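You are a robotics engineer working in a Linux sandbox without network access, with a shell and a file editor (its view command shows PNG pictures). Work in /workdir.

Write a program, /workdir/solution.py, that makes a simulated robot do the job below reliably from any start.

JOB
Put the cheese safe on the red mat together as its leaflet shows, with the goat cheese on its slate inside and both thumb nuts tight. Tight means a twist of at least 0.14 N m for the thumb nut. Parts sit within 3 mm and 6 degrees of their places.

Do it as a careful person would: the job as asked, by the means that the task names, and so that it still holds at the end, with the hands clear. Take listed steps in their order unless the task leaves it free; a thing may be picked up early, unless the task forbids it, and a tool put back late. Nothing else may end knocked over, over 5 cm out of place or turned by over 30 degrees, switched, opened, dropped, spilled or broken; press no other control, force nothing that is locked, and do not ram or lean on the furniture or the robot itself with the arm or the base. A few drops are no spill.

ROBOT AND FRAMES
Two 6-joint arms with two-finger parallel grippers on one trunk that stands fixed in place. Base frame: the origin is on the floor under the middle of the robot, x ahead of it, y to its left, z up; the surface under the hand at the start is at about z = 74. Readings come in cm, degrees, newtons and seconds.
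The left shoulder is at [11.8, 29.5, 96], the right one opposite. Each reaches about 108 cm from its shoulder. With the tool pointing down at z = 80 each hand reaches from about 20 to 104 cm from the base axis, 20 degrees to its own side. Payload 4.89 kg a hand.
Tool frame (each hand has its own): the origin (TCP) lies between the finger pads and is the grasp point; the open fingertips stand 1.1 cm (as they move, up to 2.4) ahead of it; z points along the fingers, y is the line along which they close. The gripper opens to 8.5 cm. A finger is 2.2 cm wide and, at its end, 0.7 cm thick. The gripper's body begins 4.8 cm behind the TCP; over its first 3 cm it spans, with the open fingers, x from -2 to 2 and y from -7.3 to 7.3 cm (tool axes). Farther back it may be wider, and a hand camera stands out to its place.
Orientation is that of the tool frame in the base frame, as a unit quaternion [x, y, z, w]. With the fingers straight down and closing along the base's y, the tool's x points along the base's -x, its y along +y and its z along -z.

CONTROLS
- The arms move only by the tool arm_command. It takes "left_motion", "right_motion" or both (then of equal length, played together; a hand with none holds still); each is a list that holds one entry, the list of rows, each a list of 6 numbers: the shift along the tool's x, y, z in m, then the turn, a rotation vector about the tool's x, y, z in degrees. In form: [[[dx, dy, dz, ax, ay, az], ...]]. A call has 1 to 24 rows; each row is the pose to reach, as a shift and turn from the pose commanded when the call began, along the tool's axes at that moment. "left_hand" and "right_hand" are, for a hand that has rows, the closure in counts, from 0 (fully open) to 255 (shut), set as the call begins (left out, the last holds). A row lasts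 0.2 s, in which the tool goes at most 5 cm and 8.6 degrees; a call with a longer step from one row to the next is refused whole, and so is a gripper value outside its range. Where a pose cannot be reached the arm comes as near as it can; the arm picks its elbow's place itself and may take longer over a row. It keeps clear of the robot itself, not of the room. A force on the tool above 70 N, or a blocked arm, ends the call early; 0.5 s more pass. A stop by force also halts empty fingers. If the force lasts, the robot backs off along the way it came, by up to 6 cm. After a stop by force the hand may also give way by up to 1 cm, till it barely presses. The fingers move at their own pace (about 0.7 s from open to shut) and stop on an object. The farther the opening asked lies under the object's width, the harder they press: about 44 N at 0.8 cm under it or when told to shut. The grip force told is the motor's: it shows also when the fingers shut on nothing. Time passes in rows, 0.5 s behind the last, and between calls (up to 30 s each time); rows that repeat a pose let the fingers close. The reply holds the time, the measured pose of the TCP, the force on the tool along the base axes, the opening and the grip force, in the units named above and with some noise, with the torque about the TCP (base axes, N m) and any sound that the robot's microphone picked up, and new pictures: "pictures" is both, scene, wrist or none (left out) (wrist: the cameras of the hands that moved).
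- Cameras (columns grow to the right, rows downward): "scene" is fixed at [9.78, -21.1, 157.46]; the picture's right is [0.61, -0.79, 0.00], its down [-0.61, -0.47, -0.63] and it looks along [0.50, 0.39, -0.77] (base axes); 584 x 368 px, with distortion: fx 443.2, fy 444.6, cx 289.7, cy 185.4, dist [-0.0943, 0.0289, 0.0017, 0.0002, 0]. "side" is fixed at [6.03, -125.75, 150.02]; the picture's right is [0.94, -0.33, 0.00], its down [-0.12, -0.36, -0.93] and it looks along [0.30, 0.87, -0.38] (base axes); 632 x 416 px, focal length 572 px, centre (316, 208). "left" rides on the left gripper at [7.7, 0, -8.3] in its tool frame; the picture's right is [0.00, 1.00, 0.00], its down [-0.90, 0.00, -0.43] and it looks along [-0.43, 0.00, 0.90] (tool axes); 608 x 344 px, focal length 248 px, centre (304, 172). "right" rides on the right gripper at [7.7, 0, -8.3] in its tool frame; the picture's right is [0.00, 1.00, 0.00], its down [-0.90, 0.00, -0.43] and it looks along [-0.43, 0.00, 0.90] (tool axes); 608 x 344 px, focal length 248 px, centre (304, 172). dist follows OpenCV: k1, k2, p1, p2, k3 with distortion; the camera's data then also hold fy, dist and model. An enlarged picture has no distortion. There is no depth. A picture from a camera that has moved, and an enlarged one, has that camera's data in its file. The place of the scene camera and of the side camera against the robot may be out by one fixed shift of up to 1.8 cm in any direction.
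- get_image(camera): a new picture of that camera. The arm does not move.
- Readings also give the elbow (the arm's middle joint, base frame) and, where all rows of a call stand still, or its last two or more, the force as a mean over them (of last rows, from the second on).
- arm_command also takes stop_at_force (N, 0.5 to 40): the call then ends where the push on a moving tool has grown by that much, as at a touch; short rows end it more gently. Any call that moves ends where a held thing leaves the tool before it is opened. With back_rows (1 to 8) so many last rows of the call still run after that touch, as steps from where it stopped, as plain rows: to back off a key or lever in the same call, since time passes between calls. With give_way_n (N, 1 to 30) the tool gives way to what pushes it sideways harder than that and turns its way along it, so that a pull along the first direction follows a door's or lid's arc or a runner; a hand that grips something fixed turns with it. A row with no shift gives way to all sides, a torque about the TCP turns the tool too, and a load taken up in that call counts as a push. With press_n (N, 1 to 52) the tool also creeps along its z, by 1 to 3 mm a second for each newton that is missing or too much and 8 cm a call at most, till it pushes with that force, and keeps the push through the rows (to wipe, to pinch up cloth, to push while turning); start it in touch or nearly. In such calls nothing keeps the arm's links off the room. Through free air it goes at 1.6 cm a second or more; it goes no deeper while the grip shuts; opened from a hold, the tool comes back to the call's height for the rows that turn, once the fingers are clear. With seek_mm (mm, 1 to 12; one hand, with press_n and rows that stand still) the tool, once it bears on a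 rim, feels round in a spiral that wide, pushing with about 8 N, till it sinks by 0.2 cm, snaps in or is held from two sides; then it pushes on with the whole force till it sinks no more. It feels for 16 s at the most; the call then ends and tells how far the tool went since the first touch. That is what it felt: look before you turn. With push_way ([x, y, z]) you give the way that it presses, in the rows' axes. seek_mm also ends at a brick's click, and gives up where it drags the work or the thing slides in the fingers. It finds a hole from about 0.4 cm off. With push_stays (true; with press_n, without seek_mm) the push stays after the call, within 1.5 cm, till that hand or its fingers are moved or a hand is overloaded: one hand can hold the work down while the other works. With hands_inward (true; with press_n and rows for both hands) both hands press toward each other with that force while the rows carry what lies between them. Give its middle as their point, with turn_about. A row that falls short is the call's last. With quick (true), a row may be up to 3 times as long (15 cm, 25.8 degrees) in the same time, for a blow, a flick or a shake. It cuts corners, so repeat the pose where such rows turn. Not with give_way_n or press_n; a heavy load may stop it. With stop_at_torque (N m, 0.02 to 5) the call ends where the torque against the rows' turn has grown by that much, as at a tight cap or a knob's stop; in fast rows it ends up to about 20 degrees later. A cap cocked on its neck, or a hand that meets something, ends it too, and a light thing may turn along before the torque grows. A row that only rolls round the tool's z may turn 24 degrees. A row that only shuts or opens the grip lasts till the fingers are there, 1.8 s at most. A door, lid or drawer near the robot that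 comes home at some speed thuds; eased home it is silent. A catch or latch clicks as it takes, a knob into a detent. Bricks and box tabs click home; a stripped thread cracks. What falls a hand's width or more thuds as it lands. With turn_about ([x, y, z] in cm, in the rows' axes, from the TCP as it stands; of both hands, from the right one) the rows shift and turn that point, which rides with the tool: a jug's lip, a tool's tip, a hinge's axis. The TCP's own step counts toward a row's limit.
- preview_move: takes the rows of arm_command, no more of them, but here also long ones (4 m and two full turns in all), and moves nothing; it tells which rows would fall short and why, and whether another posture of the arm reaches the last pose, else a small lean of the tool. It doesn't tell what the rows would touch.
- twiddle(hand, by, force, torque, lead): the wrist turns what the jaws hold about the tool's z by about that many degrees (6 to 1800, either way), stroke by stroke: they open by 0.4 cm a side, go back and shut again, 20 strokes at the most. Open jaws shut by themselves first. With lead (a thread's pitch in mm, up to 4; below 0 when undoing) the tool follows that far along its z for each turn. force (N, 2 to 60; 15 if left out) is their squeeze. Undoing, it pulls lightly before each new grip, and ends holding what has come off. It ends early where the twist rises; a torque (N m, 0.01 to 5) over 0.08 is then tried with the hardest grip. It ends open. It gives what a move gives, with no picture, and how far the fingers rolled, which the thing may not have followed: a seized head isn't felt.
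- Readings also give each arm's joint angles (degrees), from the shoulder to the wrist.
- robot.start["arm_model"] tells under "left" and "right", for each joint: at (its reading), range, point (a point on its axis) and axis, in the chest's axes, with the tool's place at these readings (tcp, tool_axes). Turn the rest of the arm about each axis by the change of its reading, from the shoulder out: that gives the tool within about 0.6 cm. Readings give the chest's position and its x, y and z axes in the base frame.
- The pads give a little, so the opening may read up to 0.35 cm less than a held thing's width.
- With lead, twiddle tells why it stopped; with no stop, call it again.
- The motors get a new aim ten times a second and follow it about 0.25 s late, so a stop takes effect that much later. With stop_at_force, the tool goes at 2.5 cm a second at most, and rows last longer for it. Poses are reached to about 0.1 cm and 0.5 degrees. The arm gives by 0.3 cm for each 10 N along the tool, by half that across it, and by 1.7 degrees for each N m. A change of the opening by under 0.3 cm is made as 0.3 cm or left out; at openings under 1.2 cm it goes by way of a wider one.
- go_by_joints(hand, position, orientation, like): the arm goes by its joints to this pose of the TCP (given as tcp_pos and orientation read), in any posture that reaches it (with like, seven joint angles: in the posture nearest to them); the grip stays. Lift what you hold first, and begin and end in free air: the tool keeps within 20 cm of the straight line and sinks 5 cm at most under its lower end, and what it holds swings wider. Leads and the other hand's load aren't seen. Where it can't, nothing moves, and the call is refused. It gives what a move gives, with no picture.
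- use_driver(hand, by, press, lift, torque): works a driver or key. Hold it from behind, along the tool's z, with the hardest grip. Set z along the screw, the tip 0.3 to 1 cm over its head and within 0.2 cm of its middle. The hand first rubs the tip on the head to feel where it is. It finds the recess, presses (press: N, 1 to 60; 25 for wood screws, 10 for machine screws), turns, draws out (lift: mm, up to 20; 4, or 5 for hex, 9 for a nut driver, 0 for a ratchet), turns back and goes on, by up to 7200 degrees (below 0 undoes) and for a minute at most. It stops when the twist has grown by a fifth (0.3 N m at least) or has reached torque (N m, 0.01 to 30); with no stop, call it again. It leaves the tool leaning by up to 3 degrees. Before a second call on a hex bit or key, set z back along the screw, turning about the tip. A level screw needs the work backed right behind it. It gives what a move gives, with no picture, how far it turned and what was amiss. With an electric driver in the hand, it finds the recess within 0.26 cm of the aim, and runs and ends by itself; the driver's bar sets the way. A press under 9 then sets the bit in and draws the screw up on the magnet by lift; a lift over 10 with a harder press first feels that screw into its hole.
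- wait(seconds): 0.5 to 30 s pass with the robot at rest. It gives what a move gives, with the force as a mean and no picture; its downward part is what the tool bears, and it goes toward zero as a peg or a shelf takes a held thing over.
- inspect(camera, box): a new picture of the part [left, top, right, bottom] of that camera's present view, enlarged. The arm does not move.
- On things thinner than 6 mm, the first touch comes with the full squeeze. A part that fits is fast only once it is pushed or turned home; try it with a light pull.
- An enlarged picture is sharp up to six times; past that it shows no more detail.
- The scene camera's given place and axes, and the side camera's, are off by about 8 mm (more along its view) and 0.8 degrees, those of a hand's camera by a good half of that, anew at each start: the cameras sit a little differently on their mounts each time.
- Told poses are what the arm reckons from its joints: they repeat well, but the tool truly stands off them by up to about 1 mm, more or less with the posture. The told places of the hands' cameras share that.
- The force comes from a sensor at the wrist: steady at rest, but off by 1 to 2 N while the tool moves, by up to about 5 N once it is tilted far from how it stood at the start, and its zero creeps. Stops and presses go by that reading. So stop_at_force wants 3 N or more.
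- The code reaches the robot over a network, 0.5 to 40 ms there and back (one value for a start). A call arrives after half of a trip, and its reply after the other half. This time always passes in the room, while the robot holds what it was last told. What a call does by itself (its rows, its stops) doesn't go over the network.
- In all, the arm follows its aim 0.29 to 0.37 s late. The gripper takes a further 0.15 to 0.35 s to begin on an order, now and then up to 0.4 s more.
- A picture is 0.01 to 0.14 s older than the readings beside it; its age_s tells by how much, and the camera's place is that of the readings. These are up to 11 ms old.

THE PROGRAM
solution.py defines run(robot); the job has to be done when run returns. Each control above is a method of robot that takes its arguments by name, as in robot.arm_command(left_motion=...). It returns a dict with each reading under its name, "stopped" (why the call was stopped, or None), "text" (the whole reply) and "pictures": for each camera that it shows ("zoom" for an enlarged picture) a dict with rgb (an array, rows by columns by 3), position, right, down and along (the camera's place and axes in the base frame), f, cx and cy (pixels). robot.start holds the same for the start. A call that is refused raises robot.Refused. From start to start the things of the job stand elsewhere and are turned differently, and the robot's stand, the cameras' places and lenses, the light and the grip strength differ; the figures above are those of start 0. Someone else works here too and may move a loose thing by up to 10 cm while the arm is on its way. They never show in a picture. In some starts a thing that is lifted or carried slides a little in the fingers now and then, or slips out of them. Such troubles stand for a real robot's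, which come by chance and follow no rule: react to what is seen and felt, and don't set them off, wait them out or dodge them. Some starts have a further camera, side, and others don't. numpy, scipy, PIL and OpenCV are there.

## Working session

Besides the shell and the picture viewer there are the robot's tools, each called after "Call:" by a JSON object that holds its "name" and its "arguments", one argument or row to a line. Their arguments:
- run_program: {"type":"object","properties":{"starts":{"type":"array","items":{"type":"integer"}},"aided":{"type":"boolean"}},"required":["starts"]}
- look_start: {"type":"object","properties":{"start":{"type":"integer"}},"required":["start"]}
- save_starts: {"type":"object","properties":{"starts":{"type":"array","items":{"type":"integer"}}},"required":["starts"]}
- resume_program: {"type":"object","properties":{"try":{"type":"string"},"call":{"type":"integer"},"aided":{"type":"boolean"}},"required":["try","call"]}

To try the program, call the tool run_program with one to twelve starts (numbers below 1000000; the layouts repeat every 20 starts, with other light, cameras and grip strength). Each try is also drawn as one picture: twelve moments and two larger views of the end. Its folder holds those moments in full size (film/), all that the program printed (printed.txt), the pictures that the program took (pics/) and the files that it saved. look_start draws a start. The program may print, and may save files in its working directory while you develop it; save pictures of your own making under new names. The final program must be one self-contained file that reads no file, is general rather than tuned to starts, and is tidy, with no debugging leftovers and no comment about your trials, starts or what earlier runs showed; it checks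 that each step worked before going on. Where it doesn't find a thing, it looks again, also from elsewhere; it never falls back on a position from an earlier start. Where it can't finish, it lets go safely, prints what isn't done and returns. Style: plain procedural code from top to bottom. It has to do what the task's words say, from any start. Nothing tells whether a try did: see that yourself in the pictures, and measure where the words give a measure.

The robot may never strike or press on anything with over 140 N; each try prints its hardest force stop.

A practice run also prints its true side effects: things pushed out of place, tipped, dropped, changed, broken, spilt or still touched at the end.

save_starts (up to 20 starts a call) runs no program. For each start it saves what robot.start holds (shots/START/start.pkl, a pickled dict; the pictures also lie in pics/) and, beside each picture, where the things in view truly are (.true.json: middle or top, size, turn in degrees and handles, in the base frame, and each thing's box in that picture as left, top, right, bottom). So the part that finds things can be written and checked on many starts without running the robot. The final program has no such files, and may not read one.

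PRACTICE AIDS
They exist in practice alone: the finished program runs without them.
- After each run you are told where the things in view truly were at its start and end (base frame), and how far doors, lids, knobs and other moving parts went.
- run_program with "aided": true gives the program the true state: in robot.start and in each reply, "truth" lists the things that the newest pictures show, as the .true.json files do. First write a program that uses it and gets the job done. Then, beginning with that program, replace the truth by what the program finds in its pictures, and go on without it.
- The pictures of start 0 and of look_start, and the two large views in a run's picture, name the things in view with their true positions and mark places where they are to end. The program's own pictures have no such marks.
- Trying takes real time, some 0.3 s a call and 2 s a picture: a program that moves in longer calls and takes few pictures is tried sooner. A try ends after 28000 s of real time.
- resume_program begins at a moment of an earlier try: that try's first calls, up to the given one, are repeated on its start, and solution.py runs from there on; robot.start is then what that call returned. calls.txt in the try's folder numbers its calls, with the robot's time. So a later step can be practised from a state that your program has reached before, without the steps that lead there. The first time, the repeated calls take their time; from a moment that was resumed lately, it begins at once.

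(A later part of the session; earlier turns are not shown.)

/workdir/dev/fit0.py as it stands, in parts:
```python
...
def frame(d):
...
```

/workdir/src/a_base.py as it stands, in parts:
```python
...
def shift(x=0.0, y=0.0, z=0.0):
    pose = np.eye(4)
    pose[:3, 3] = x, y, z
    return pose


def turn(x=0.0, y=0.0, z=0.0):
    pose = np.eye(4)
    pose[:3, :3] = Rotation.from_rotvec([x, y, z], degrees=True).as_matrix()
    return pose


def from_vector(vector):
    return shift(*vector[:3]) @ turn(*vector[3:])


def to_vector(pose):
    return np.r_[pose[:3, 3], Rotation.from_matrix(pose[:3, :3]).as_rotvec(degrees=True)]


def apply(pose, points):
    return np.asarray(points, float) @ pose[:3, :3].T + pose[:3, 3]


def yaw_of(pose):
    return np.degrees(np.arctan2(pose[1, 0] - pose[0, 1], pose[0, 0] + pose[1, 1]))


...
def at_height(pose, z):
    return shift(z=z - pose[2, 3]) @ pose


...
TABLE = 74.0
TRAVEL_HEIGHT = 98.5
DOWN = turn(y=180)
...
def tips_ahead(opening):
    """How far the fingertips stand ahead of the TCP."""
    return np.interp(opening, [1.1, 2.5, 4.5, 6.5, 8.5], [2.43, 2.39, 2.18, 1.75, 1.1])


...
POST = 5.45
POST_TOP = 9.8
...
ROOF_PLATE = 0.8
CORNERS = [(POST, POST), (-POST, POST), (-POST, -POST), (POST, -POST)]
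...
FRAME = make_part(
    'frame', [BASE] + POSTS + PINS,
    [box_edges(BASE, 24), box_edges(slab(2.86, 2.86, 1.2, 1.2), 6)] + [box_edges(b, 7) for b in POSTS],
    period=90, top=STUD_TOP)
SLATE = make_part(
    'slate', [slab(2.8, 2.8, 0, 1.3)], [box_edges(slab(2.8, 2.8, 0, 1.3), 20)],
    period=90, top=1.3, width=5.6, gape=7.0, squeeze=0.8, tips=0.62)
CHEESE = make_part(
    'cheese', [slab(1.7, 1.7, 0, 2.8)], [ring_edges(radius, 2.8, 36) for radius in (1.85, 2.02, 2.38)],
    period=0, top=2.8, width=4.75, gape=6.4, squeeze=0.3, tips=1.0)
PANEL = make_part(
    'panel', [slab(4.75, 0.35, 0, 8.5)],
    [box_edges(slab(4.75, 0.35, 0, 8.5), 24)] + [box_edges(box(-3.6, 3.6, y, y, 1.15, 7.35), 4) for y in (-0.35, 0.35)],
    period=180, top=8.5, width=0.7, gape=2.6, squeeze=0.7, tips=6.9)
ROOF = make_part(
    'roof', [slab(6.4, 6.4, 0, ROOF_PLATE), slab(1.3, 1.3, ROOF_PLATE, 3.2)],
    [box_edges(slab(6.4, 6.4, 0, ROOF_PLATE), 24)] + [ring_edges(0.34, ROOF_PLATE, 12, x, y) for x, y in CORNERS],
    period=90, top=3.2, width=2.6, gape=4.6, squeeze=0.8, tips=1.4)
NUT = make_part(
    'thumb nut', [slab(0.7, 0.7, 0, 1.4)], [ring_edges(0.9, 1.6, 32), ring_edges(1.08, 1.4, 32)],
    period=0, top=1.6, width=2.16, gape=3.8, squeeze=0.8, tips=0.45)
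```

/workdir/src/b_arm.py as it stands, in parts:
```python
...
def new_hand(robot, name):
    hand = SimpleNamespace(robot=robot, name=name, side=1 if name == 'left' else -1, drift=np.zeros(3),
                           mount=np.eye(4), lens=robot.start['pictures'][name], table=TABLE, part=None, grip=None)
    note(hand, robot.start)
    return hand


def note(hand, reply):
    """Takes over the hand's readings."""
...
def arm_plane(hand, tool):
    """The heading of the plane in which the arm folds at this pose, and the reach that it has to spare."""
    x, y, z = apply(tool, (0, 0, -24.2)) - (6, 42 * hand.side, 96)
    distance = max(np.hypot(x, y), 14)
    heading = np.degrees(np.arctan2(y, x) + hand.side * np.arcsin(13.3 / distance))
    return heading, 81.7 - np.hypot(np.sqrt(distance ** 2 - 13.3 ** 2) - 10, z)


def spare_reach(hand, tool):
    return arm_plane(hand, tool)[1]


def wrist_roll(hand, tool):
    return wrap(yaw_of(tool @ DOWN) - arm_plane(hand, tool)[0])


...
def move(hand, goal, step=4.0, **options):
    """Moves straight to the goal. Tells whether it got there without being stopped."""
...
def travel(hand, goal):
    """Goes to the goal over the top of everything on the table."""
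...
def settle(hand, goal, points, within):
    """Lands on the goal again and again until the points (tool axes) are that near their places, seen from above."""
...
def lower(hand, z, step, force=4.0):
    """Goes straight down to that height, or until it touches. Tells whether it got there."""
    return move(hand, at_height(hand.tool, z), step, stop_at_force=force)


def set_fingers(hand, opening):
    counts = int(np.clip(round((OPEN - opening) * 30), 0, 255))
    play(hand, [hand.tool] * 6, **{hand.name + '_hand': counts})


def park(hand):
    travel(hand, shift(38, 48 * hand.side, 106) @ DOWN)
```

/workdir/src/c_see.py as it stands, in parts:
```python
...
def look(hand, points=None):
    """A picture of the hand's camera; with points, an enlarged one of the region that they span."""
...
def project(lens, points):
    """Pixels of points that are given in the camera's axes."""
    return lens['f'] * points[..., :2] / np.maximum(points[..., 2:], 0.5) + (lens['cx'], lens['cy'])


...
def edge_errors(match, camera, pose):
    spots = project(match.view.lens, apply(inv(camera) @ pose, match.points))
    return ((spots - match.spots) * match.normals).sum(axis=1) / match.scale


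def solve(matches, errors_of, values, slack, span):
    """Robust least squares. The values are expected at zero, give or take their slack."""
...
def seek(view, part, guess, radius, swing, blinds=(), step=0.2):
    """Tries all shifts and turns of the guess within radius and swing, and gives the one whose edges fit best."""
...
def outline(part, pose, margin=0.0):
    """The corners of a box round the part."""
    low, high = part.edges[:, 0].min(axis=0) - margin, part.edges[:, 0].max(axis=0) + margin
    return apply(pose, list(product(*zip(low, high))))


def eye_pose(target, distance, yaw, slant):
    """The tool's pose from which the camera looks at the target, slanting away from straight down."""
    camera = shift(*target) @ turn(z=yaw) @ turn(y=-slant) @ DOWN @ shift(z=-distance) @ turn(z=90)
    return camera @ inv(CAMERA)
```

```bash
cd /workdir/src && cat > e_steps.py <<'EOF'


# ---------------------------------------------------------------- the frame

ON_TABLE = (1, 1, 0.03, 0.06, 0.06, 8)
IN_HAND = (0.4, 0.04, 0.3, 0.3, 4, 0.3)


def within_reach(hand, tool):
    toward = np.r_[(6, 42 * hand.side) - tool[:2, 3], 0]
    while spare_reach(hand, tool) < 1.0:
        tool = shift(*(0.5 * toward / norm(toward))) @ tool
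    return tool


def built(job):
    """What is already on the frame, as blinds."""
    return [(job.frame @ seat, part.solids) for part, seat in job.placed]


def calibrate(job, hand):
    """Finds how the hand's camera sits on its mount, by looking at the frame from all round."""
    matches, target = [], job.frame[:3, 3] + (0, 0, 6)
    heading = arm_plane(hand, job.frame @ DOWN)[0]
    for index, roll in enumerate(np.linspace(-140, 140, 7)):
        distance, slant = ((25, 25.5), (33, 12))[index % 2]
        tool = within_reach(hand, eye_pose(target, distance, heading + roll, slant))
        (move if index else travel)(hand, tool)
        view = look(hand, outline(FRAME, job.frame, 1.5))
        _, share, found = fit([view], FRAME, seek(view, FRAME, job.frame, 2.2, 8), (1, 1, 1, 0.5, 0.5, 8))
        if share > 0.6:
            matches += found
    values, guess = np.zeros(12), at_height(job.frame, TABLE)
    for span in (1, 0.3, 0.1, 0.06):
        values = solve(matches, lambda v: np.concatenate(
            [edge_errors(m, m.view.told @ from_vector(v[6:]), guess @ from_vector(v[:6])) for m in matches]),
            values, (2, 2, 0.05, 0.1, 0.1, 10) + (0.5,) * 6, span)
    hand.mount = from_vector(values[6:])
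    job.frame = guess @ from_vector(values[:6])
    hand.table = job.frame[2, 3]
    print('calibrated', hand.name, len(matches), np.round(values, 3))


def upright(pose, z):
    return shift(*pose[:2, 3], z) @ turn(z=yaw_of(pose))


def grip_of(part, yaw):
    """The tool's pose on the part."""
    return shift(z=part.tips + tips_ahead(part.width)) @ turn(z=yaw) @ DOWN


def grip_turns(part):
    return np.arange(0, 360, part.period or 15)


def pick(job, hand, part, pose, yaw):
    base = pose[2, 3] - TABLE + hand.table
    set_fingers(hand, part.gape)
    for height in (11.0, part.top - part.tips + 1.0):
        goal = shift(z=height) @ pose @ grip_of(part, yaw)
        travel(hand, goal)
        view = look(hand, outline(part, pose, 1.5))
        pose = seek(view, part, upright(pose, base), 1.0, 6, step=0.1)
        pose, share, _ = fit([view], part, pose, (1, 1, 0.05, 0.3, 0.3, 8 if part.period else 0.01))
        print(part.name, 'seen', np.round(to_vector(pose), 2), round(share, 2))
    goal = upright(pose, pose[2, 3]) @ grip_of(part, yaw)
    settle(hand, shift(z=height) @ goal, [(1, 0, 2), (-1, 0, 2)], 0.04)
    print('down', lower(hand, goal[2, 3], 0.4))
    set_fingers(hand, part.width - part.squeeze)
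    print('opening', hand.opening, hand.reply[hand.name + '_gripper_force'], hand.reply[hand.name + '_contact_force'])
    hand.part, hand.grip = part, inv(grip_of(part, 0))
    move(hand, shift(z=1.5) @ hand.tool, 0.5)
    move(hand, at_height(hand.tool, TRAVEL_HEIGHT), 2.5)


def measure_grip(hand, views):
    part, tool = hand.part, views[0].tool
    slack = IN_HAND if part.period else IN_HAND[:5] + (0.01,)
    pose, share, _ = fit(views, part, tool @ hand.grip, slack)
    hand.grip = inv(tool) @ pose
    print(part.name, 'in hand', np.round(to_vector(grip_of(part, 0) @ hand.grip), 3), round(share, 2))
    return share


def measure_frame(job, hand, views):
    blinds = built(job) + ([(views[0].tool @ hand.grip, hand.part.solids)] if hand.part else [])
    guess = seek(views[0], FRAME, upright(job.frame, hand.table), 0.6, 2, blinds, 0.1)
    pose, share, _ = fit(views, FRAME, guess, ON_TABLE, blinds, (0.2, 0.1, 0.06, 0.06))
    print('frame', np.round(to_vector(pose), 3), round(share, 2))
    job.frame = pose
    return share


def line_up(job, hand, seat, height, closeup, points, within, aside=0.0):
    travel(hand, job.frame @ shift(z=height) @ seat @ inv(hand.grip) @ shift(x=-aside))
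    views = [look(hand), look(hand, apply(job.frame @ seat, closeup))]
    measure_grip(hand, views)
    measure_frame(job, hand, views)
    goal = job.frame @ shift(z=height) @ seat @ inv(hand.grip)
    if within:
        settle(hand, goal, apply(hand.grip, points), within)
        print('miss', np.round(to_vector(inv(job.frame @ shift(z=height) @ seat) @ hand.tool @ hand.grip), 3))


def height_over(job, hand, seat):
    return (inv(job.frame @ seat) @ hand.tool @ hand.grip)[2, 3]


def lower_to(job, hand, seat, height, step, force=4.0):
    arrived = lower(hand, hand.tool[2, 3] - height_over(job, hand, seat) + height, step, force)
    print('lowered', arrived, np.round(to_vector(inv(job.frame @ seat) @ hand.tool @ hand.grip), 3),
          hand.reply[hand.name + '_contact_force'], hand.reply['stopped'])
    return arrived


def release(job, hand, seat):
    part = hand.part
    set_fingers(hand, part.gape)
    hand.part = None
    job.placed.append((part, seat))
    move(hand, shift(z=2.5) @ hand.tool, 1.0)
    move(hand, at_height(hand.tool, 94), 2.5)
    view = look(hand, outline(FRAME, job.frame))
    measure_frame(job, hand, [view])
    pose, share, _ = fit([view], part, job.frame @ seat, (0.3, 0.3, 0.3, 2, 2, 3 if part.period else 0.01),
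                         [(job.frame, FRAME.solids)] + built(job)[:-1])
    print(part.name, 'sits', np.round(to_vector(inv(job.frame @ seat) @ pose), 3), round(share, 2))


def best_turn(job, hand, part, pose, turns):
    return min(turns, key=lambda yaw: abs(wrist_roll(hand, pose @ grip_of(part, yaw))))


def choose_hand(job, part, pose, seat):
    hand = max(job.hands, key=lambda h: min(spare_reach(h, at_height(p @ DOWN, TRAVEL_HEIGHT)) for p in (pose, job.frame @ seat)))
    for other in job.hands:
        if other is not hand and abs(other.tool[1, 3]) < 45:
            park(other)
    return hand


def fetch(job, part, seat):
    pose = find(job, part)
    hand = choose_hand(job, part, pose, seat)
    pick(job, hand, part, pose, best_turn(job, hand, part, pose, grip_turns(part)))
    return hand, seat @ turn(z=best_turn(job, hand, part, job.frame @ seat, np.arange(0, 360, part.period or 90)))


def put_slate(job):
    hand, seat = fetch(job, SLATE, shift(z=0.8))
    corners = [(x, y, 0) for x, y in product((-2.8, 2.8), repeat=2)]
    line_up(job, hand, seat, 11.5, outline(FRAME, np.eye(4)), corners, 0)
    line_up(job, hand, seat, 1.3, [(-6.5, -4, 0), (-6.5, 4, 0), (0, 0, 2)], corners, 0.025)
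    lower_to(job, hand, seat, -0.3, 0.08)
    release(job, hand, seat)


def put_cheese(job):
    hand, seat = fetch(job, CHEESE, shift(z=2.1))
    line_up(job, hand, seat, 10.5, outline(FRAME, np.eye(4)), [(0, 0, 0)], 0)
    line_up(job, hand, seat, 1.0, [(-6.5, -4, 0), (-6.5, 4, 0), (0, 0, 4)], [(0, 0, 0)], 0.05)
    lower_to(job, hand, seat, -0.3, 0.08)
    release(job, hand, seat)


def put_panel(job, quarter):
    hand, seat = fetch(job, PANEL, turn(z=quarter) @ shift(0, 5.25, 1.2))
    ends = [(-4.75, 0, 0), (4.75, 0, 0)]
    line_up(job, hand, seat, 11.5, outline(FRAME, inv(seat)), ends, 0)
    line_up(job, hand, seat, 9.3, [(-6.5, -1.5, 8.6), (-6.5, 1.5, 8.6), (-4, 0, 11)], ends, 0.02)
    if lower_to(job, hand, seat, 7.9, 0.08) and lower_to(job, hand, seat, 0.5, 0.4, 8):
        lower_to(job, hand, seat, -0.3, 0.08)
    release(job, hand, seat)


def put_roof(job):
    hand, seat = fetch(job, ROOF, shift(z=POST_TOP))
    holes = [(x, y, 0) for x, y in CORNERS]
    line_up(job, hand, seat, 3.5, outline(FRAME, inv(seat)), holes, 0, 7.0)
    goal = job.frame @ shift(z=2.2) @ seat @ inv(hand.grip)
    move(hand, shift(z=1.3) @ goal, 2.0)
    move(hand, goal)
    views = [look(hand)]
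    measure_grip(hand, views)
    goal = job.frame @ shift(z=2.2) @ seat @ inv(hand.grip)
    settle(hand, goal, apply(hand.grip, holes), 0.03)
    lower_to(job, hand, seat, -0.3, 0.1)
    release(job, hand, seat)


def put_nut(job, quarter):
    hand, seat = fetch(job, NUT, turn(z=quarter) @ shift(POST, POST, POST_TOP + ROOF_PLATE))
    line_up(job, hand, seat, 4.0, [(-1, -1.5, 0), (-1, 1.5, 0), (1.5, 0, 5.6)], [(0, 0, 0)], 0)
    goal = job.frame @ shift(z=1.4) @ seat @ inv(hand.grip)
    move(hand, goal, 1.5)
    settle(hand, goal, apply(hand.grip, [(0, 0, 0)]), 0.02)
    lower_to(job, hand, seat, -0.3, 0.08)
    for _ in range(3):
        reply = note(hand, hand.robot.twiddle(hand=hand.name, by=1800, force=15, torque=0.2, lead=1.0))
        print(reply['text'])
        print({k: v for k, v in reply.items() if k not in ('text', 'pictures') and not k.startswith(('left', 'right'))})
        print(height_over(job, hand, seat))
        if reply['stopped']:
            break
    release(job, hand, seat)


def run(robot):
    job = SimpleNamespace(hands=[new_hand(robot, name) for name in ('left', 'right')], placed=[])
    survey(job)
    job.frame = find(job, FRAME)
    for hand in job.hands:
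        calibrate(job, hand)
        park(hand)
    put_slate(job)
    put_cheese(job)
    for quarter in (90, 180, 270, 0):
        put_panel(job, quarter)
    put_roof(job)
    for quarter in (180, 0):
        put_nut(job, quarter)
    for hand in job.hands:
        park(hand)
EOF
cat > d_truth.py <<'EOF'

NAMES={'frame':'cheese safe frame','slate':'cheese slate','cheese':'goat cheese box','panel':'gauze panel','roof':'cheese safe roof','thumb nut':'thumb nut'}
def survey(job):
    job.truth=[]
    def add(r):
        for t in r.get('truth',[]):
            if not any(t['name']==o['name'] and norm(np.subtract(t['centre'],o['centre']))<1 for o in job.truth): job.truth.append(t)
    add(job.hands[0].robot.start)
    for h in job.hands: park(h)
    for h in job.hands:
        for x in(45,60,75):
            travel(h,within_reach(h,eye_pose((x,15*h.side,74),44,0,0))); look(h); add(h.reply)
        park(h)
def find(job,part):
    t=min((t for t in job.truth if t['name']==NAMES[part.name]),key=lambda t:t['centre'][0]); job.truth.remove(t)
    print('TRUTH',t)
    return shift(*t['centre'][:2],t['foot_top_z'][0])@turn(z=t['yaw'])
EOF
cat > z_debug.py <<'EOF'

np.set_printoptions(precision=3,suppress=True,linewidth=200)
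_fit=fit; _n=[0]
def fit(views,part,guess,slack,*a,**k):
    pose,share,ms=_fit(views,part,guess,slack,*a,**k)
    ims=[]
    for m in ms:
        im=cv2.resize(m.view.lens['rgb'][:,:,::-1],None,fx=1.5,fy=1.5,interpolation=cv2.INTER_CUBIC)
        u=project(m.view.lens,apply(inv(m.view.pose)@pose,m.points)); e=edge_errors(m,m.view.pose,pose)
        ok=(m.weight>0.15)&(abs(e)<0.03+0.5/m.scale)
        for p,o in zip(u,ok): cv2.circle(im,(int((p[0]*1.5-.5)*16),int((p[1]*1.5-.5)*16)),16,(0,255,0) if o else (255,0,255),-1,cv2.LINE_AA,4)
        ims.append(im)
    _n[0]+=1
    if ims: cv2.imwrite(f'fit{_n[0]:03d}_{part.name[:5]}.jpg',np.hstack(ims[:2]),[cv2.IMWRITE_JPEG_QUALITY,88])
    print(f'  [fit{_n[0]:03d} {part.name} {share:.2f} n={sum(len(m.points) for m in ms)}]',end=' ')
    return pose,share,ms
EOF
cd /workdir; cat src/a_base.py src/b_arm.py src/c_see.py src/d_truth.py src/e_steps.py src/z_debug.py > solution.py; python -c "import solution"
```

```text
(no output)
```

Call:
{"name": "run_program", "arguments": {
  "starts": [0],
  "aided": true
}}

```text
start 0: the program crashed; ended at 10 s after 4 calls; force stops 0; side effects: none; picture: runs/009_start0/film.png
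truly, at the start (base frame, cm): cheese safe frame middle [59.1, 4.6, 79.7], turned -97.0 degrees; cheese slate middle [72.5, 7.5, 74.6], turned 19.0 degrees; goat cheese box middle [67.3, 25.4, 75.4], turned 100.0 degrees; gauze panel middle [42.4, 21.6, 78.7], turned -90.0 degrees; gauze panel middle [46.6, 21.6, 78.7], turned -90.0 degrees; gauze panel middle [50.8, 21.6, 78.7], turned -90.0 degrees; gauze panel middle [55.0, 21.6, 78.7], turned -90.0 degrees; cheese safe roof middle [39.5, -4.3, 75.6], turned -142.0 degrees; thumb nut middle [42.5, 10.0, 74.8], turned 132.0 degrees; thumb nut middle [71.2, -3.4, 74.8], turned 21.0 degrees; small valve middle [51.0, 40.0, 77.7], turned -125.0 degrees; small valve middle [57.0, 40.0, 77.7], turned -40.0 degrees; valve amplifier middle [57.5, 55.0, 78.3], turned -90.0 degrees; short valve holder middle [54.0, 40.0, 74.8], turned -90.0 degrees; control knob middle [51.0, 33.7, 74.9], turned -30.0 degrees; transformer cover middle [68.0, 38.5, 76.3], turned -90.0 degrees
truly, at the end (base frame, cm): cheese safe frame middle [59.1, 4.6, 79.7], turned -97.0 degrees; cheese slate middle [72.5, 7.5, 74.6], turned 19.0 degrees; goat cheese box middle [67.3, 25.4, 75.4], turned 100.0 degrees; gauze panel middle [42.4, 21.6, 78.7], turned -90.0 degrees; gauze panel middle [46.6, 21.6, 78.7], turned -90.0 degrees; gauze panel middle [50.8, 21.6, 78.7], turned -90.0 degrees; gauze panel middle [55.0, 21.6, 78.7], turned -90.0 degrees; cheese safe roof middle [39.5, -4.3, 75.6], turned -142.0 degrees; thumb nut middle [42.5, 10.0, 74.8], turned 132.0 degrees; thumb nut middle [71.2, -3.4, 74.8], turned 21.0 degrees; panel holder middle [48.7, 21.6, 74.8], turned -90.0 degrees; grinding ring middle [52.0, -55.0, 74.9], turned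 -90.0 degrees; grinder spindle middle [57.0, -45.0, 80.7], turned -90.0 degrees; grinding cone middle [52.0, -35.0, 74.9], turned -90.0 degrees; control knob middle [51.0, 33.7, 74.9], turned -30.0 degrees; control knob middle [57.5, 33.7, 74.9], turned -130.0 degrees
Traceback (most recent call last):
  File "solution.py", line 633, in run
    survey(job)
    ~~~~~~^^^^^
  File "solution.py", line 417, in survey
    travel(h,within_reach(h,eye_pose((x,15*h.side,74),44,0,0))); look(h); add(h.reply)
                                                                 ~~~~^^^
  File "solution.py", line 266, in look
    hand.drift = tool[:3, 3] - reply[hand.name + '_tcp_pos']
                               ~~~~~^^^^^^^^^^^^^^^^^^^^^^^^
KeyError: 'left_tcp_pos'
```

Call:
{"name": "run_program", "arguments": {
  "starts": [0],
  "aided": true
}}

```text
start 0: the program ran to its end; ended at 884 s after 334 calls; force stops 0; side effects: none; picture: runs/010_start0/film.png
truly, at the start (base frame, cm): cheese safe frame middle [59.1, 4.6, 79.7], turned -97.0 degrees; cheese slate middle [72.5, 7.5, 74.6], turned 19.0 degrees; goat cheese box middle [67.3, 25.4, 75.4], turned 100.0 degrees; gauze panel middle [42.4, 21.6, 78.7], turned -90.0 degrees; gauze panel middle [46.6, 21.6, 78.7], turned -90.0 degrees; gauze panel middle [50.8, 21.6, 78.7], turned -90.0 degrees; gauze panel middle [55.0, 21.6, 78.7], turned -90.0 degrees; cheese safe roof middle [39.5, -4.3, 75.6], turned -142.0 degrees; thumb nut middle [42.5, 10.0, 74.8], turned 132.0 degrees; thumb nut middle [71.2, -3.4, 74.8], turned 21.0 degrees; small valve middle [51.0, 40.0, 77.7], turned -125.0 degrees; small valve middle [57.0, 40.0, 77.7], turned -40.0 degrees; valve amplifier middle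 [57.5, 55.0, 78.3], turned -90.0 degrees; short valve holder middle [54.0, 40.0, 74.8], turned -90.0 degrees; control knob middle [51.0, 33.7, 74.9], turned -30.0 degrees; transformer cover middle [68.0, 38.5, 76.3], turned -90.0 degrees
truly, at the end (base frame, cm): cheese safe frame middle [58.1, 4.0, 79.7], turned -89.0 degrees; cheese slate middle [58.1, 4.6, 75.7], turned 2.0 degrees; goat cheese box middle [58.1, 3.8, 77.7], turned 106.0 degrees; gauze panel middle [58.0, 9.3, 79.4], turned 1.0 degrees; gauze panel middle [52.8, 3.9, 79.4], turned -89.0 degrees; gauze panel middle [58.2, -1.2, 79.4], turned 1.0 degrees; gauze panel middle [63.4, 4.2, 79.4], turned -89.0 degrees; cheese safe roof middle [58.0, 4.1, 85.4], turned -89.0 degrees; thumb nut middle [52.5, 9.3, 85.5], turned 134.0 degrees; thumb nut middle [63.6, -1.2, 85.5], turned -16.0 degrees; small valve middle [51.0, 40.0, 77.7], turned -125.0 degrees; grinding ring middle [52.0, -55.0, 74.9], turned -90.0 degrees; small valve middle [57.0, 40.0, 77.7], turned -40.0 degrees; grinder spindle middle [57.0, -45.0, 80.7], turned -90.0 degrees; valve amplifier middle [57.5, 55.0, 78.3], turned -90.0 degrees; short valve holder middle [54.0, 40.0, 74.8], turned -90.0 degrees
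 'chest position': [0.0, 0.02, 96.02], 'chest axes': [[1.0, 0.0, 0.0], [0.0, 1.0, 0.0], [0.0, 0.0, 1.0]], 'fingers rolled': 249.0, 'strokes': 4, 'truth': [{'name': 'cheese safe frame', 'centre': [58.1, 4.0, 79.7], 'size': [12.8, 12.8, 11.4], 'yaw': -89.0, 'tilt': 0, 'foot_top_z': [74.0, 85.4]}, {'name': 'cheese slate', 'centre': [58.1, 4.6, 75.7], 'size': [5.6, 5.6, 1.3], 'yaw': 2.0, 'tilt': 5, 'foot_top_z': [74.8, 76.5]}, {'name': 'goat cheese box', 'centre': [58.1, 3.8, 77.7], 'size': [4.8, 4.8, 2.8], 'yaw': 106.0, 'tilt': 5, 'foot_top_z': [76.0, 79.3]}, {'name': 'gauze panel', 'centre': [58.0, 9.3, 79.4], 'size': [9.5, 0.7, 8.5], 'yaw': 1.0, 'tilt': 0, 'foot_top_z': [75.2, 83.7]}, {'name': 'gauze panel', 'centre': [52.8, 3.9, 79.4], 'size': [9.5, 0.7, 8.5], 'yaw': -89.0, 'tilt': 0, 'foot_top_z': [75.2, 83.7]}, {'name': 'gauze panel', 'centre': [58.2, -1.2, 79.4], 'size': [9.5, 0.7, 8.5], 'yaw': 1.0, 'tilt': 0, 'foot_top_z': [75.2, 83.7]}, {'name': 'gauze panel', 'centre': [63.4, 4.2, 79.4], 'size': [9.5, 0.7, 8.5], 'yaw': -89.0, 'tilt': 0, 'foot_top_z': [75.2, 83.7]}, {'name': 'cheese safe roof', 'centre': [58.0, 4.1, 85.4], 'size': [12.8, 12.8, 3.2], 'yaw': -89.0, 'tilt': 0, 'foot_top_z': [83.8, 87.0]}, {'name': 'thumb nut', 'centre': [52.5, 9.3, 85.5], 'size': [2.2, 2.2, 1.6], 'yaw': 134.0, 'tilt': 0, 'foot_top_z': [84.7, 86.2]}, {'name': 'thumb nut', 'centre': [63.6, -1.2, 85.5], 'size': [2.2, 2.2, 1.6], 'yaw': -16.0, 'tilt': 0, 'foot_top_z': [84.7, 86.2]}, {'name': 'leaflet', 'centre': [89.1, 3.0, 87.3], 'size': [42.0, 19.3, 26.5], 'yaw': -91.0, 'tilt': 0, 'foot_top_z': [74.0, 100.5]}, {'name': 'panel holder', 'centre': [48.7, 21.6, 74.8], 'size': [10.8, 15.2, 1.7], 'yaw': -90.0, 'tilt': 0, 'foot_top_z': [74.0, 75.7]}, {'name': 'grinder spring', 'centre': [54.0, -28.5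, 75.0], 'size': [1.4, 1.4, 2.0], 'yaw': -90.0, 'tilt': 0, 'foot_top_z': [74.0, 76.0]}, {'name': 'small valve', 'centre': [51.0, 40.0, 77.7], 'size': [2.3, 2.3, 6.3], 'yaw': -125.0, 'tilt': 0, 'foot_top_z': [74.6, 80.9]}, {'name': 'grinder body', 'centre': [64.0, -33.5, 78.3], 'size': [5.4, 5.4, 8.6], 'yaw': -90.0, 'tilt': 0, 'foot_top_z': [74.0, 82.6]}, {'name': 'small valve', 'centre': [57.0, 40.0, 77.7], 'size': [2.3, 2.3, 6.3], 'yaw': -40.0, 'tilt': 0, 'foot_top_z': [74.6, 80.9]}]}
0.18760759903599133
  [fit080 frame 0.31 n=107] frame [ 58.749   4.647  74.016   0.      0.002 -99.863] 0.31
  [fit081 thumb nut 0.44 n=64] thumb nut sits [ 0.126  0.076  0.32   0.35  -0.891 -0.   ] 0.44
```

```bash
cd /workdir; cut -c1-330 runs/010_start0/printed.txt
```

```text
['stopped', 'text', 'taken', 'truth', 'pictures']
['stopped', 'text', 'taken', 'truth', 'pictures']
['stopped', 'text', 'taken', 'truth', 'pictures']
['stopped', 'text', 'taken', 'truth', 'pictures']
['stopped', 'text', 'taken', 'truth', 'pictures']
['stopped', 'text', 'taken', 'truth', 'pictures']
TRUTH {'name': 'cheese safe frame', 'centre': [59.1, 4.6, 79.7], 'size': [12.8, 12.8, 11.4], 'yaw': -97.0, 'tilt': 0, 'foot_top_z': [74.0, 85.4]}
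  [fit001 frame 0.94 n=441]   [fit002 frame 0.91 n=421]   [fit003 frame 0.94 n=432]   [fit004 frame 0.94 n=456]   [fit005 frame 0.92 n=498]   [fit006 frame 0.91 n=474]   [fit007 frame 0.90 n=460] calibrated left 7 [-0.141  0.056  0.032  0.042 -0.016  0.254 -0.489 -0.213  0.044  0.167 -0.333  0.025]
  [fit008 frame 0.85 n=469]   [fit009 frame 0.87 n=424]   [fit010 frame 0.85 n=467]   [fit011 frame 0.86 n=424]   [fit012 frame 0.43 n=450]   [fit013 frame 0.87 n=490]   [fit014 frame 0.90 n=454] calibrated right 6 [ 0.248 -0.047  0.016 -0.018 -0.027  0.21  -0.293  0.326  0.681  0.22   0.439 -0.278]
TRUTH {'name': 'cheese slate', 'centre': [72.5, 7.5, 74.6], 'size': [5.6, 5.6, 1.3], 'yaw': 19.0, 'tilt': 0, 'foot_top_z': [74.0, 75.3]}
  [fit015 slate 0.97 n=112] slate seen [72.54  7.68 74.06  0.03 -0.08 18.86] 0.97
  [fit016 slate 0.96 n=112] slate seen [72.54  7.69 74.04 -0.   -0.12 18.9 ] 0.96
down True
opening 5.59 38.6 [0.5, 0.1, 0.1]
  [fit017 slate 0.83 n=180] slate in hand [-0.012  0.007 -0.39  -0.016 -2.382  0.037] 0.83
  [fit018 frame 0.90 n=543] frame [ 59.144   4.731  74.032  -0.005  -0.015 -96.746] 0.9
  [fit019 slate 0.34 n=144] slate in hand [ 0.373  0.078 -0.844  0.01  -7.037 -0.357] 0.34
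  [fit020 frame 0.90 n=335] frame [ 59.15    4.752  74.02    0.067  -0.057 -96.735] 0.9
miss [-0.01   0.021  0.047 -0.178 -0.082 -0.042]
lowered False [ 0.002 -0.001  0.487 -0.057 -0.074  0.065] [0.5, 0.4, 1.5] stopped in row 15 (left hand): the force on the tool changed by as much as was asked; the commanded pose now lies on the row's line, as far along as the tool got
  [fit021 frame 0.93 n=469] frame [ 59.149   4.717  74.045   0.     -0.022 -96.708] 0.93
  [fit022 slate 0.69 n=89] slate sits [ 0.06   0.022  0.073  0.774 -1.512 -0.068] 0.69
TRUTH {'name': 'goat cheese box', 'centre': [67.3, 25.4, 75.4], 'size': [4.8, 4.8, 2.8], 'yaw': 100.0, 'tilt': 0, 'foot_top_z': [74.0, 76.8]}
  [fit023 cheese 1.00 n=108] cheese seen [ 67.35  25.54  74.03   0.     0.03 100.  ] 1.0
  [fit024 cheese 1.00 n=108] cheese seen [ 67.34  25.55  74.05  -0.05  -0.03 100.  ] 1.0
down True
opening 4.72 17.1 [0.1, -0.1, 0.7]
  [fit025 cheese 0.97 n=156] cheese in hand [-0.02   0.003  0.007 -0.03  -0.098 -0.   ] 0.97
  [fit026 frame 0.87 n=592] frame [ 59.173   4.737  74.038   0.01   -0.021 -96.748] 0.87
  [fit027 cheese 0.99 n=133] cheese in hand [-0.016  0.003  0.007 -0.051 -0.219  0.   ] 0.99
  [fit028 frame 0.87 n=412] frame [ 59.138   4.743  74.046   0.031  -0.033 -96.723] 0.87
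miss [ 0.024  0.048  0.04  -0.186  0.158  0.3  ]
lowered False [ 0.024  0.044  0.36  -0.072  0.165  0.185] [0.6, 0.2, 0.8] stopped in row 12 (left hand): the force on the tool changed by as much as was asked; the commanded pose now lies on the row's line, as far along as the tool got
  [fit029 frame 0.92 n=470] frame [ 59.141   4.728  74.033   0.003  -0.013 -96.727] 0.92
  [fit030 cheese 1.00 n=108] cheese sits [ 0.043  0.099  0.122  3.45   0.002 -0.   ] 1.0
TRUTH {'name': 'gauze panel', 'centre': [42.4, 21.6, 78.7], 'size': [9.5, 0.7, 8.5], 'yaw': -90.0, 'tilt': 0, 'foot_top_z': [74.5, 83.0]}
  [fit031 panel 0.84 n=73] panel seen [ 42.4   21.56  74.55   0.21  -0.11 -90.02] 0.84
  [fit032 panel 0.81 n=97] panel seen [ 42.37  21.75  74.52   0.22   0.03 -89.71] 0.81
down True
opening 0.68 43.5 [0.3, 0.6, -0.1]
  [fit033 panel 0.98 n=164] panel in hand [ 0.108 -0.029  0.056 -0.088 -0.747 -0.236] 0.98
  [fit034 frame 0.90 n=706] frame [ 59.159   4.715  74.04    0.005  -0.022 -96.792] 0.9
  [fit035 panel 0.99 n=110] panel in hand [ 0.105 -0.038  0.042 -0.133 -0.711 -0.31 ] 0.99
  [fit036 frame 0.89 n=446] frame [ 59.175   4.74   74.02    0.023  -0.053 -96.74 ] 0.89
miss [ 0.03  -0.006 -0.043 -0.037 -0.083 -0.108]
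lowered True [ 0.051 -0.014  7.957  0.078 -0.076 -0.109] [0.5, -0.4, 0.5] None
lowered False [ 0.051  0.007  0.787  0.085 -0.191 -0.109] [0.3, -0.4, 0.7] stopped in row 21 (left hand): the force on the tool changed by as much as was asked; the commanded pose now lies on the row's line, as far along as the tool got
  [fit037 frame 0.90 n=433] frame [ 59.208   4.78   74.042   0.     -0.02  -96.85 ] 0.9
  [fit038 panel 0.98 n=46] panel sits [ 0.049  0.014  0.18   0.32  -0.734  0.105] 0.98
TRUTH {'name': 'gauze panel', 'centre': [46.6, 21.6, 78.7], 'size': [9.5, 0.7, 8.5], 'yaw': -90.0, 'tilt': 0, 'foot_top_z': [74.5, 83.0]}
  [fit039 panel 0.71 n=125] panel seen [ 46.65  21.78  74.52   0.35  -0.13 -88.99] 0.71
  [fit040 panel 0.86 n=144] panel seen [ 46.49  21.85  74.55  -0.17   0.14 -89.53] 0.86
down True
opening 0.68 43.5 [0.3, 0.6, 0.4]
  [fit041 panel 1.00 n=113] panel in hand [ 0.214  0.042  0.21   0.518 -1.179 -0.166] 1.0
  [fit042 frame 0.90 n=762] frame [ 59.173   4.751  74.042  -0.005  -0.017 -96.86 ] 0.9
  [fit043 panel 0.98 n=82] panel in hand [ 0.196  0.046  0.298  0.581 -1.232 -0.107] 0.98
  [fit044 frame 0.87 n=443] frame [ 59.154   4.741  74.032  -0.006  -0.061 -96.819] 0.87
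miss [-0.008 -0.011 -0.024 -0.341  0.053  0.069]
lowered True [-0.032  0.015  7.956 -0.341  0.053  0.069] [-0.1, 0.2, 0.1] None
lowered True [-0.073 -0.002  0.496 -0.255 -0.023  0.068] [-0.4, 0.2, 0.3] None
lowered False [-0.053  0.     0.406 -0.255 -0.023  0.068] [0.0, 0.1, 0.6] stopped in row 5 (left hand): the force on the tool changed by as much as was asked; the commanded pose now lies on the row's line, as far along as the tool got
  [fit045 frame 0.92 n=414] frame [ 59.188   4.711  74.029   0.003  -0.017 -96.563] 0.92
  [fit046 panel 1.00 n=91] panel sits [ 0.019 -0.078  0.206 -0.086 -0.598  0.018] 1.0
TRUTH {'name': 'gauze panel', 'centre': [50.8, 21.6, 78.7], 'size': [9.5, 0.7, 8.5], 'yaw': -90.0, 'tilt': 0, 'foot_top_z': [74.5, 83.0]}
  [fit047 panel 0.77 n=97] panel seen [ 50.75  21.73  74.51  -0.03  -0.01 -89.76] 0.77
  [fit048 panel 0.74 n=82] panel seen [ 50.74  21.79  74.52   0.11   0.16 -89.74] 0.74
down True
opening 0.68 43.5 [0.1, 0.3, 0.0]
  [fit049 panel 0.96 n=164] panel in hand [ 0.068 -0.026  0.039 -0.091 -0.34  -0.185] 0.96
  [fit050 frame 0.89 n=653] frame [ 59.21    4.706  74.041   0.009  -0.015 -96.552] 0.89
  [fit051 panel 0.99 n=110] panel in hand [ 0.069 -0.031  0.079 -0.065 -0.433 -0.275] 0.99
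  [fit052 frame 0.89 n=425] frame [ 59.21    4.709  74.017   0.013  -0.06  -96.582] 0.89
miss [ 0.004 -0.008  0.079 -0.234  0.07   0.073]
lowered True [ 0.015 -0.015  7.849 -0.293  0.058 -0.001] [0.1, -0.1, -0.2] None
lowered True [ 0.01  -0.022  0.539 -0.293  0.058 -0.001] [0.4, -0.6, -0.4] None
lowered False [-0.003  0.006  0.059 -0.179  0.065 -0.001] [0.4, 0.0, 0.4] stopped in row 9 (left hand): the force on the tool changed by as much as was asked; the commanded pose now lies on the row's line, as far along as the tool got
  [fit053 frame 0.94 n=391] frame [ 59.196   4.718  74.027   0.002  -0.009 -96.459] 0.94
  [fit054 panel 0.81 n=74] panel sits [-0.056 -0.023 -0.201  0.007  0.311  0.242] 0.81
TRUTH {'name': 'gauze panel', 'centre': [55.0, 21.6, 78.7], 'size': [9.5, 0.7, 8.5], 'yaw': -90.0, 'tilt': 0, 'foot_top_z': [74.5, 83.0]}
  [fit055 panel 0.77 n=113] panel seen [ 54.95  21.71  74.53  -0.1   -0.04 -89.87] 0.77
  [fit056 panel 0.88 n=100] panel seen [ 54.9   21.78  74.51  -0.01   0.29 -89.8 ] 0.88
down True
opening 0.68 42.7 [0.1, -0.2, 0.3]
  [fit057 panel 0.99 n=137] panel in hand [ 0.13  -0.014  0.446  0.152 -1.379 -0.088] 0.99
  [fit058 frame 0.88 n=520] frame [ 59.192   4.681  74.027  -0.005  -0.007 -96.492] 0.88
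  [fit059 panel 1.00 n=100] panel in hand [ 0.1   -0.016  0.627  0.238 -1.568 -0.074] 1.0
  [fit060 frame 0.90 n=349] frame [ 59.171   4.678  74.014  -0.043  -0.032 -96.459] 0.9
miss [ 0.026 -0.006 -0.032 -0.165 -0.083 -0.098]
lowered False [ 0.009 -0.038  9.098 -0.165 -0.083 -0.098] [-0.2, 0.4, 0.7] stopped in row 7 (left hand): the force on the tool changed by as much as was asked; the commanded pose now lies on the row's line, as far along as the tool got
  [fit061 frame 0.95 n=329] frame [ 59.2     4.698  74.029  -0.001  -0.009 -96.495] 0.95
  [fit062 panel 0.60 n=93] panel sits [-0.008  0.041  0.246 -0.773 -0.463 -2.423] 0.6
TRUTH {'name': 'cheese safe roof', 'centre': [39.5, -4.3, 75.6], 'size': [12.8, 12.8, 3.2], 'yaw': -142.0, 'tilt': 0, 'foot_top_z': [74.0, 77.2]}
  [fit063 roof 0.98 n=122] roof seen [  39.59   -4.29   74.04    0.15    0.1  -141.87] 0.98
  [fit064 roof 1.00 n=83] roof seen [  39.62   -4.32   74.07    0.1     0.12 -141.88] 1.0
down True
opening 2.59 33.6 [0.1, 0.5, 0.5]
  [fit065 roof 0.97 n=120] roof in hand [-0.01   0.006  0.057  0.018 -0.732  0.126] 0.98
  [fit066 frame 0.81 n=58] frame [ 59.197   4.745  74.03    0.     -0.003 -96.353] 0.81
  [fit067 roof 0.97 n=60] roof in hand [-0.012  0.007  0.057  0.018 -0.791  0.151] 0.97
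lowered False [-0.036 -0.02   0.079 -0.128 -0.223 -0.147] [0.0, -0.2, 0.6] stopped in row 6 (left hand): the force on the tool changed by as much as was asked; the commanded pose now lies on the row's line, as far along as the tool got
  [fit068 frame 0.82 n=62] frame [ 59.203   4.734  74.03   -0.001   0.001 -96.509] 0.82
  [fit069 roof 0.98 n=57] roof sits [-0.082  0.066  0.121 -2.27  -0.063  0.054] 0.98
TRUTH {'name': 'thumb nut', 'centre': [42.5, 10.0, 74.8], 'size': [2.2, 2.2, 1.6], 'yaw': 132.0, 'tilt': 0, 'foot_top_z': [74.0, 75.6]}
  [fit070 thumb nut 1.00 n=64] thumb nut seen [ 42.53  10.1   74.05  -0.07  -0.01 132.  ] 1.0
  [fit071 thumb nut 0.98 n=64] thumb nut seen [ 42.5   10.1   74.05  -0.07   0.   132.  ] 0.98
down True
opening 2.16 32.8 [0.1, -0.3, 0.4]
  [fit072 thumb nut 0.88 n=108] thumb nut in hand [-0.036  0.005  0.009  0.036 -0.956  0.   ] 0.88
  [fit073 frame 0.86 n=138] frame [ 59.218   4.709  74.034  -0.001  -0.005 -96.479] 0.86
lowered False [-0.056 -0.001  0.661 -0.011 -0.038  0.17 ] [-0.2, 0.2, 0.6] stopped in row 13 (left hand): the force on the tool changed by as much as was asked; the commanded pose now lies on the row's line, as far along as the tool got
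time: 562.0
left_tcp_pos: [54.47, 10.91, 87.94]
left_orientation: [0.992, 0.125, -0.01, -0.006]
left_contact_force: [-0.3, 0.5, -0.2]
left_mean force: [-0.24, 0.14, -0.07]
left_ft_torque: [-0.06, -0.03, 0.01]
left_opening: 3.27
left_gripper_force: 0.2
left_joint angles: [19.2, 20.8, 0.0, 105.8, 125.2, 90.0, -146.4]
left_elbow: [20.0, 36.38, 135.69]
right_tcp_pos: [38.1, -47.91, 105.97]
right_orientation: [0.0, 1.0, 0.0, -0.004]
right_contact_force: [-0.6, -0.1, 0.2]
right_mean force: [-0.67, -0.05, 0.4]
right_ft_torque: [0.01, -0.08, 0.03]
right_opening: 8.53
right_gripper_force: 0.1
right_joint angles: [-34.4, -26.6, 0.0, 122.1, 95.1, 90.2, -34.5]
right_elbow: [-9.3, -30.71, 133.99]
chest position: [0.0, 0.02, 96.02]
chest axes: [[1.0, 0.0, 0.0], [0.0, 1.0, 0.0], [0.0, 0.0, 1.0]]
fingers rolled: 1060.0
strokes: 7
{'stopped': None, 'time': 562.0, 'chest position': [0.0, 0.02, 96.02], 'chest axes': [[1.0, 0.0, 0.0], [0.0, 1.0, 0.0], [0.0, 0.0, 1.0]], 'fingers rolled': 1060.0, 'strokes': 7, 'truth': [{'name': 'cheese safe frame', 'centre': [59.0, 4.7, 79.7], 'size': [12.8, 12.8, 11.4], 'yaw': -98.0, 'tilt': 0, 'foot_top_z': [74.0, 85.4]}, {
0.44993305815011375
time: 628.0
left_tcp_pos: [54.48, 10.99, 87.82]
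left_orientation: [0.992, 0.128, -0.01, -0.008]
left_contact_force: [-0.1, 0.6, 0.2]
left_mean force: [-0.16, 0.43, -0.17]
left_ft_torque: [-0.09, -0.01, 0.01]
left_opening: 3.27
left_gripper_force: 0.0
left_joint angles: [19.3, 20.9, 0.0, 105.7, 125.2, 90.3, -146.0]
left_elbow: [20.09, 36.29, 135.7]
right_tcp_pos: [38.1, -47.91, 105.97]
right_orientation: [0.0, 1.0, 0.0, -0.004]
right_contact_force: [-0.9, -0.2, 0.6]
right_mean force: [-0.72, -0.18, 0.53]
right_ft_torque: [0.03, -0.12, 0.01]
right_opening: 8.53
right_gripper_force: 0.1
right_joint angles: [-34.4, -26.6, 0.0, 122.1, 95.1, 90.2, -34.5]
right_elbow: [-9.3, -30.71, 133.99]
chest position: [0.0, 0.02, 96.02]
chest axes: [[1.0, 0.0, 0.0], [0.0, 1.0, 0.0], [0.0, 0.0, 1.0]]
fingers rolled: 900.0
strokes: 6
{'stopped': None, 'time': 628.0, 'chest position': [0.0, 0.02, 96.02], 'chest axes': [[1.0, 0.0, 0.0], [0.0, 1.0, 0.0], [0.0, 0.0, 1.0]], 'fingers rolled': 900.0, 'strokes': 6, 'truth': [{'name': 'cheese safe frame', 'centre': [59.0, 4.8, 79.7], 'size': [12.8, 12.8, 11.4], 'yaw': -98.0, 'tilt': 0, 'foot_top_z': [74.0, 85.4]}, {'
0.3300960694993851
time: 662.3
left_tcp_pos: [54.49, 11.01, 87.8]
left_orientation: [0.18, 0.984, -0.003, -0.015]
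left_contact_force: [0.3, 0.4, -0.3]
left_mean force: [-0.03, 0.21, -0.38]
left_ft_torque: [-0.05, 0.05, 0.0]
left_opening: 3.27
left_gripper_force: 0.0
left_joint angles: [18.9, 20.9, 0.0, 105.8, 125.1, 89.4, -1.8]
left_elbow: [20.1, 36.39, 135.7]
right_tcp_pos: [38.11, -47.91, 105.97]
right_orientation: [0.0, 1.0, 0.0, -0.004]
right_contact_force: [-0.8, -0.2, 0.7]
right_mean force: [-0.76, -0.16, 0.57]
right_ft_torque: [0.01, -0.1, 0.01]
right_opening: 8.53
right_gripper_force: 0.0
right_joint angles: [-34.4, -26.6, 0.0, 122.1, 95.1, 90.2, -34.5]
right_elbow: [-9.3, -30.71, 133.99]
chest position: [0.0, 0.02, 96.02]
chest axes: [[1.0, 0.0, 0.0], [0.0, 1.0, 0.0], [0.0, 0.0, 1.0]]
fingers rolled: 209.0
strokes: 4
stopped: the twist at the wrist rose to the torque asked for
{'stopped': 'the twist at the wrist rose to the torque asked for', 'time': 662.3, 'chest position': [0.0, 0.02, 96.02], 'chest axes': [[1.0, 0.0, 0.0], [0.0, 1.0, 0.0], [0.0, 0.0, 1.0]], 'fingers rolled': 209.0, 'strokes': 4, 'truth': [{'name': 'cheese safe frame', 'centre': [59.0, 4.8, 79.7], 'size': [12.8, 12.8, 11.4], 'yaw': 
0.31221036152075143
  [fit074 frame 0.76 n=151] frame [ 58.985   4.848  74.03    0.025  -0.017 -98.457] 0.76
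  [fit075 thumb nut 0.97 n=64] thumb nut sits [-0.005 -0.048  0.117  0.022 -0.066 -0.   ] 0.97
TRUTH {'name': 'thumb nut', 'centre': [71.2, -3.4, 74.8], 'size': [2.2, 2.2, 1.6], 'yaw': 21.0, 'tilt': 0, 'foot_top_z': [74.0, 75.6]}
  [fit076 thumb nut 0.97 n=64] thumb nut seen [71.16 -3.55 74.04  0.02 -0.07 21.  ] 0.97
  [fit077 thumb nut 0.95 n=64] thumb nut seen [71.14 -3.56 74.05  0.01 -0.1  21.  ] 0.95
down True
opening 2.19 39.0 [-0.4, -0.2, 0.9]
  [fit078 thumb nut 0.91 n=108] thumb nut in hand [-0.007 -0.03  -0.007  0.035 -0.362  0.   ] 0.91
  [fit079 frame 0.00 n=0] frame [ 58.985   4.848  74.016  -0.     -0.    -98.457] 0.0
lowered False [-0.    -0.05   0.727  0.002  0.095  0.195] [-0.4, 0.0, 1.4] stopped in row 11 (right hand): the force on the tool changed by as much as was asked; the commanded pose now lies on the row's line, as far along as the tool got
time: 770.5
left_tcp_pos: [38.07, 48.02, 105.93]
left_orientation: [0.001, 1.0, 0.0, 0.001]
left_contact_force: [-0.6, 0.1, -0.5]
left_mean force: [-0.51, 0.56, -0.73]
left_ft_torque: [-0.01, -0.09, 0.0]
left_opening: 3.75
left_gripper_force: 0.0
left_joint angles: [-34.9, -27.0, 0.0, 122.5, 95.6, 90.0, -35.0]
left_elbow: [-9.41, 30.39, 133.89]
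right_tcp_pos: [63.62, -1.19, 87.85]
right_orientation: [0.898, 0.44, 0.003, 0.002]
right_contact_force: [-0.7, -0.6, 1.0]
right_mean force: [-0.68, -0.23, 0.88]
right_ft_torque: [0.08, -0.1, 0.02]
right_opening: 3.24
right_gripper_force: 0.1
right_joint angles: [24.5, 35.5, 0.0, 82.8, 118.7, 90.3, 152.3]
right_elbow: [28.19, -31.1, 130.59]
chest position: [0.0, 0.02, 96.02]
chest axes: [[1.0, 0.0, 0.0], [0.0, 1.0, 0.0], [0.0, 0.0, 1.0]]
fingers rolled: 1020.0
strokes: 7
{'stopped': None, 'time': 770.5, 'chest position': [0.0, 0.02, 96.02], 'chest axes': [[1.0, 0.0, 0.0], [0.0, 1.0, 0.0], [0.0, 0.0, 1.0]], 'fingers rolled': 1020.0, 'strokes': 7, 'truth': [{'name': 'cheese safe frame', 'centre': [59.0, 4.9, 79.7], 'size': [12.8, 12.8, 11.4], 'yaw': -98.0, 'tilt': 0, 'foot_top_z': [74.0, 85.4]}, {
0.4471313358942486
time: 835.4
left_tcp_pos: [38.07, 48.02, 105.93]
left_orientation: [0.001, 1.0, 0.0, 0.001]
left_contact_force: [-0.4, 0.4, -1.3]
left_mean force: [-0.41, 0.36, -0.85]
left_ft_torque: [-0.06, -0.06, 0.0]
left_opening: 3.75
left_gripper_force: 0.1
left_joint angles: [-34.9, -27.0, 0.0, 122.5, 95.6, 90.0, -35.0]
left_elbow: [-9.41, 30.39, 133.89]
right_tcp_pos: [63.61, -1.2, 87.58]
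right_orientation: [0.896, 0.445, 0.0, 0.005]
right_contact_force: [-0.8, -0.6, 0.7]
right_mean force: [-0.68, -0.62, 0.95]
right_ft_torque: [0.07, -0.11, 0.01]
right_opening: 3.24
right_gripper_force: 0.1
right_joint angles: [24.6, 35.8, 0.0, 82.6, 118.5, 90.5, 151.8]
right_elbow: [28.29, -31.01, 130.4]
chest position: [0.0, 0.02, 96.02]
chest axes: [[1.0, 0.0, 0.0], [0.0, 1.0, 0.0], [0.0, 0.0, 1.0]]
fingers rolled: 900.0
strokes: 6
{'stopped': None, 'time': 835.4, 'chest position': [0.0, 0.02, 96.02], 'chest axes': [[1.0, 0.0, 0.0], [0.0, 1.0, 0.0], [0.0, 0.0, 1.0]], 'fingers rolled': 900.0, 'strokes': 6, 'truth': [{'name': 'cheese safe frame', 'centre': [59.0, 4.9, 79.7], 'size': [12.8, 12.8, 11.4], 'yaw': -98.0, 'tilt': 0, 'foot_top_z': [74.0, 85.4]}, {'
0.1770610040599232
time: 871.2
left_tcp_pos: [38.07, 48.02, 105.93]
left_orientation: [0.001, 1.0, 0.0, 0.001]
left_contact_force: [-0.7, 0.6, -0.6]
left_mean force: [-0.61, 0.4, -0.74]
left_ft_torque: [-0.08, -0.1, 0.01]
left_opening: 3.75
left_gripper_force: 0.1
left_joint angles: [-34.9, -27.0, 0.0, 122.5, 95.6, 90.0, -35.0]
left_elbow: [-9.41, 30.39, 133.89]
right_tcp_pos: [63.59, -1.22, 87.59]
right_orientation: [-0.308, 0.951, -0.002, 0.006]
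right_contact_force: [-0.6, -0.2, 0.0]
right_mean force: [-0.77, -0.27, -0.07]
right_ft_torque: [0.02, -0.08, 0.0]
right_opening: 3.27
right_gripper_force: 0.0
right_joint angles: [24.4, 35.6, 0.0, 83.3, 119.5, 90.3, -11.5]
right_elbow: [28.21, -31.08, 130.61]
chest position: [0.0, 0.02, 96.02]
chest axes: [[1.0, 0.0, 0.0], [0.0, 1.0, 0.0], [0.0, 0.0, 1.0]]
fingers rolled: 249.0
strokes: 4
stopped: the twist at the wrist rose to the torque asked for
{'stopped': 'the twist at the wrist rose to the torque asked for', 'time': 871.2, 'chest position': [0.0, 0.02, 96.02], 'chest axes': [[1.0, 0.0, 0.0], [0.0, 1.0, 0.0], [0.0, 0.0, 1.0]], 'fingers rolled': 249.0, 'strokes': 4, 'truth': [{'name': 'cheese safe frame', 'centre': [58.1, 4.0, 79.7], 'size': [12.8, 12.8, 11.4], 'yaw': 
0.18760759903599133
  [fit080 frame 0.31 n=107] frame [ 58.749   4.647  74.016   0.      0.002 -99.863] 0.31
  [fit081 thumb nut 0.44 n=64] thumb nut sits [ 0.126  0.076  0.32   0.35  -0.891 -0.   ] 0.44
```

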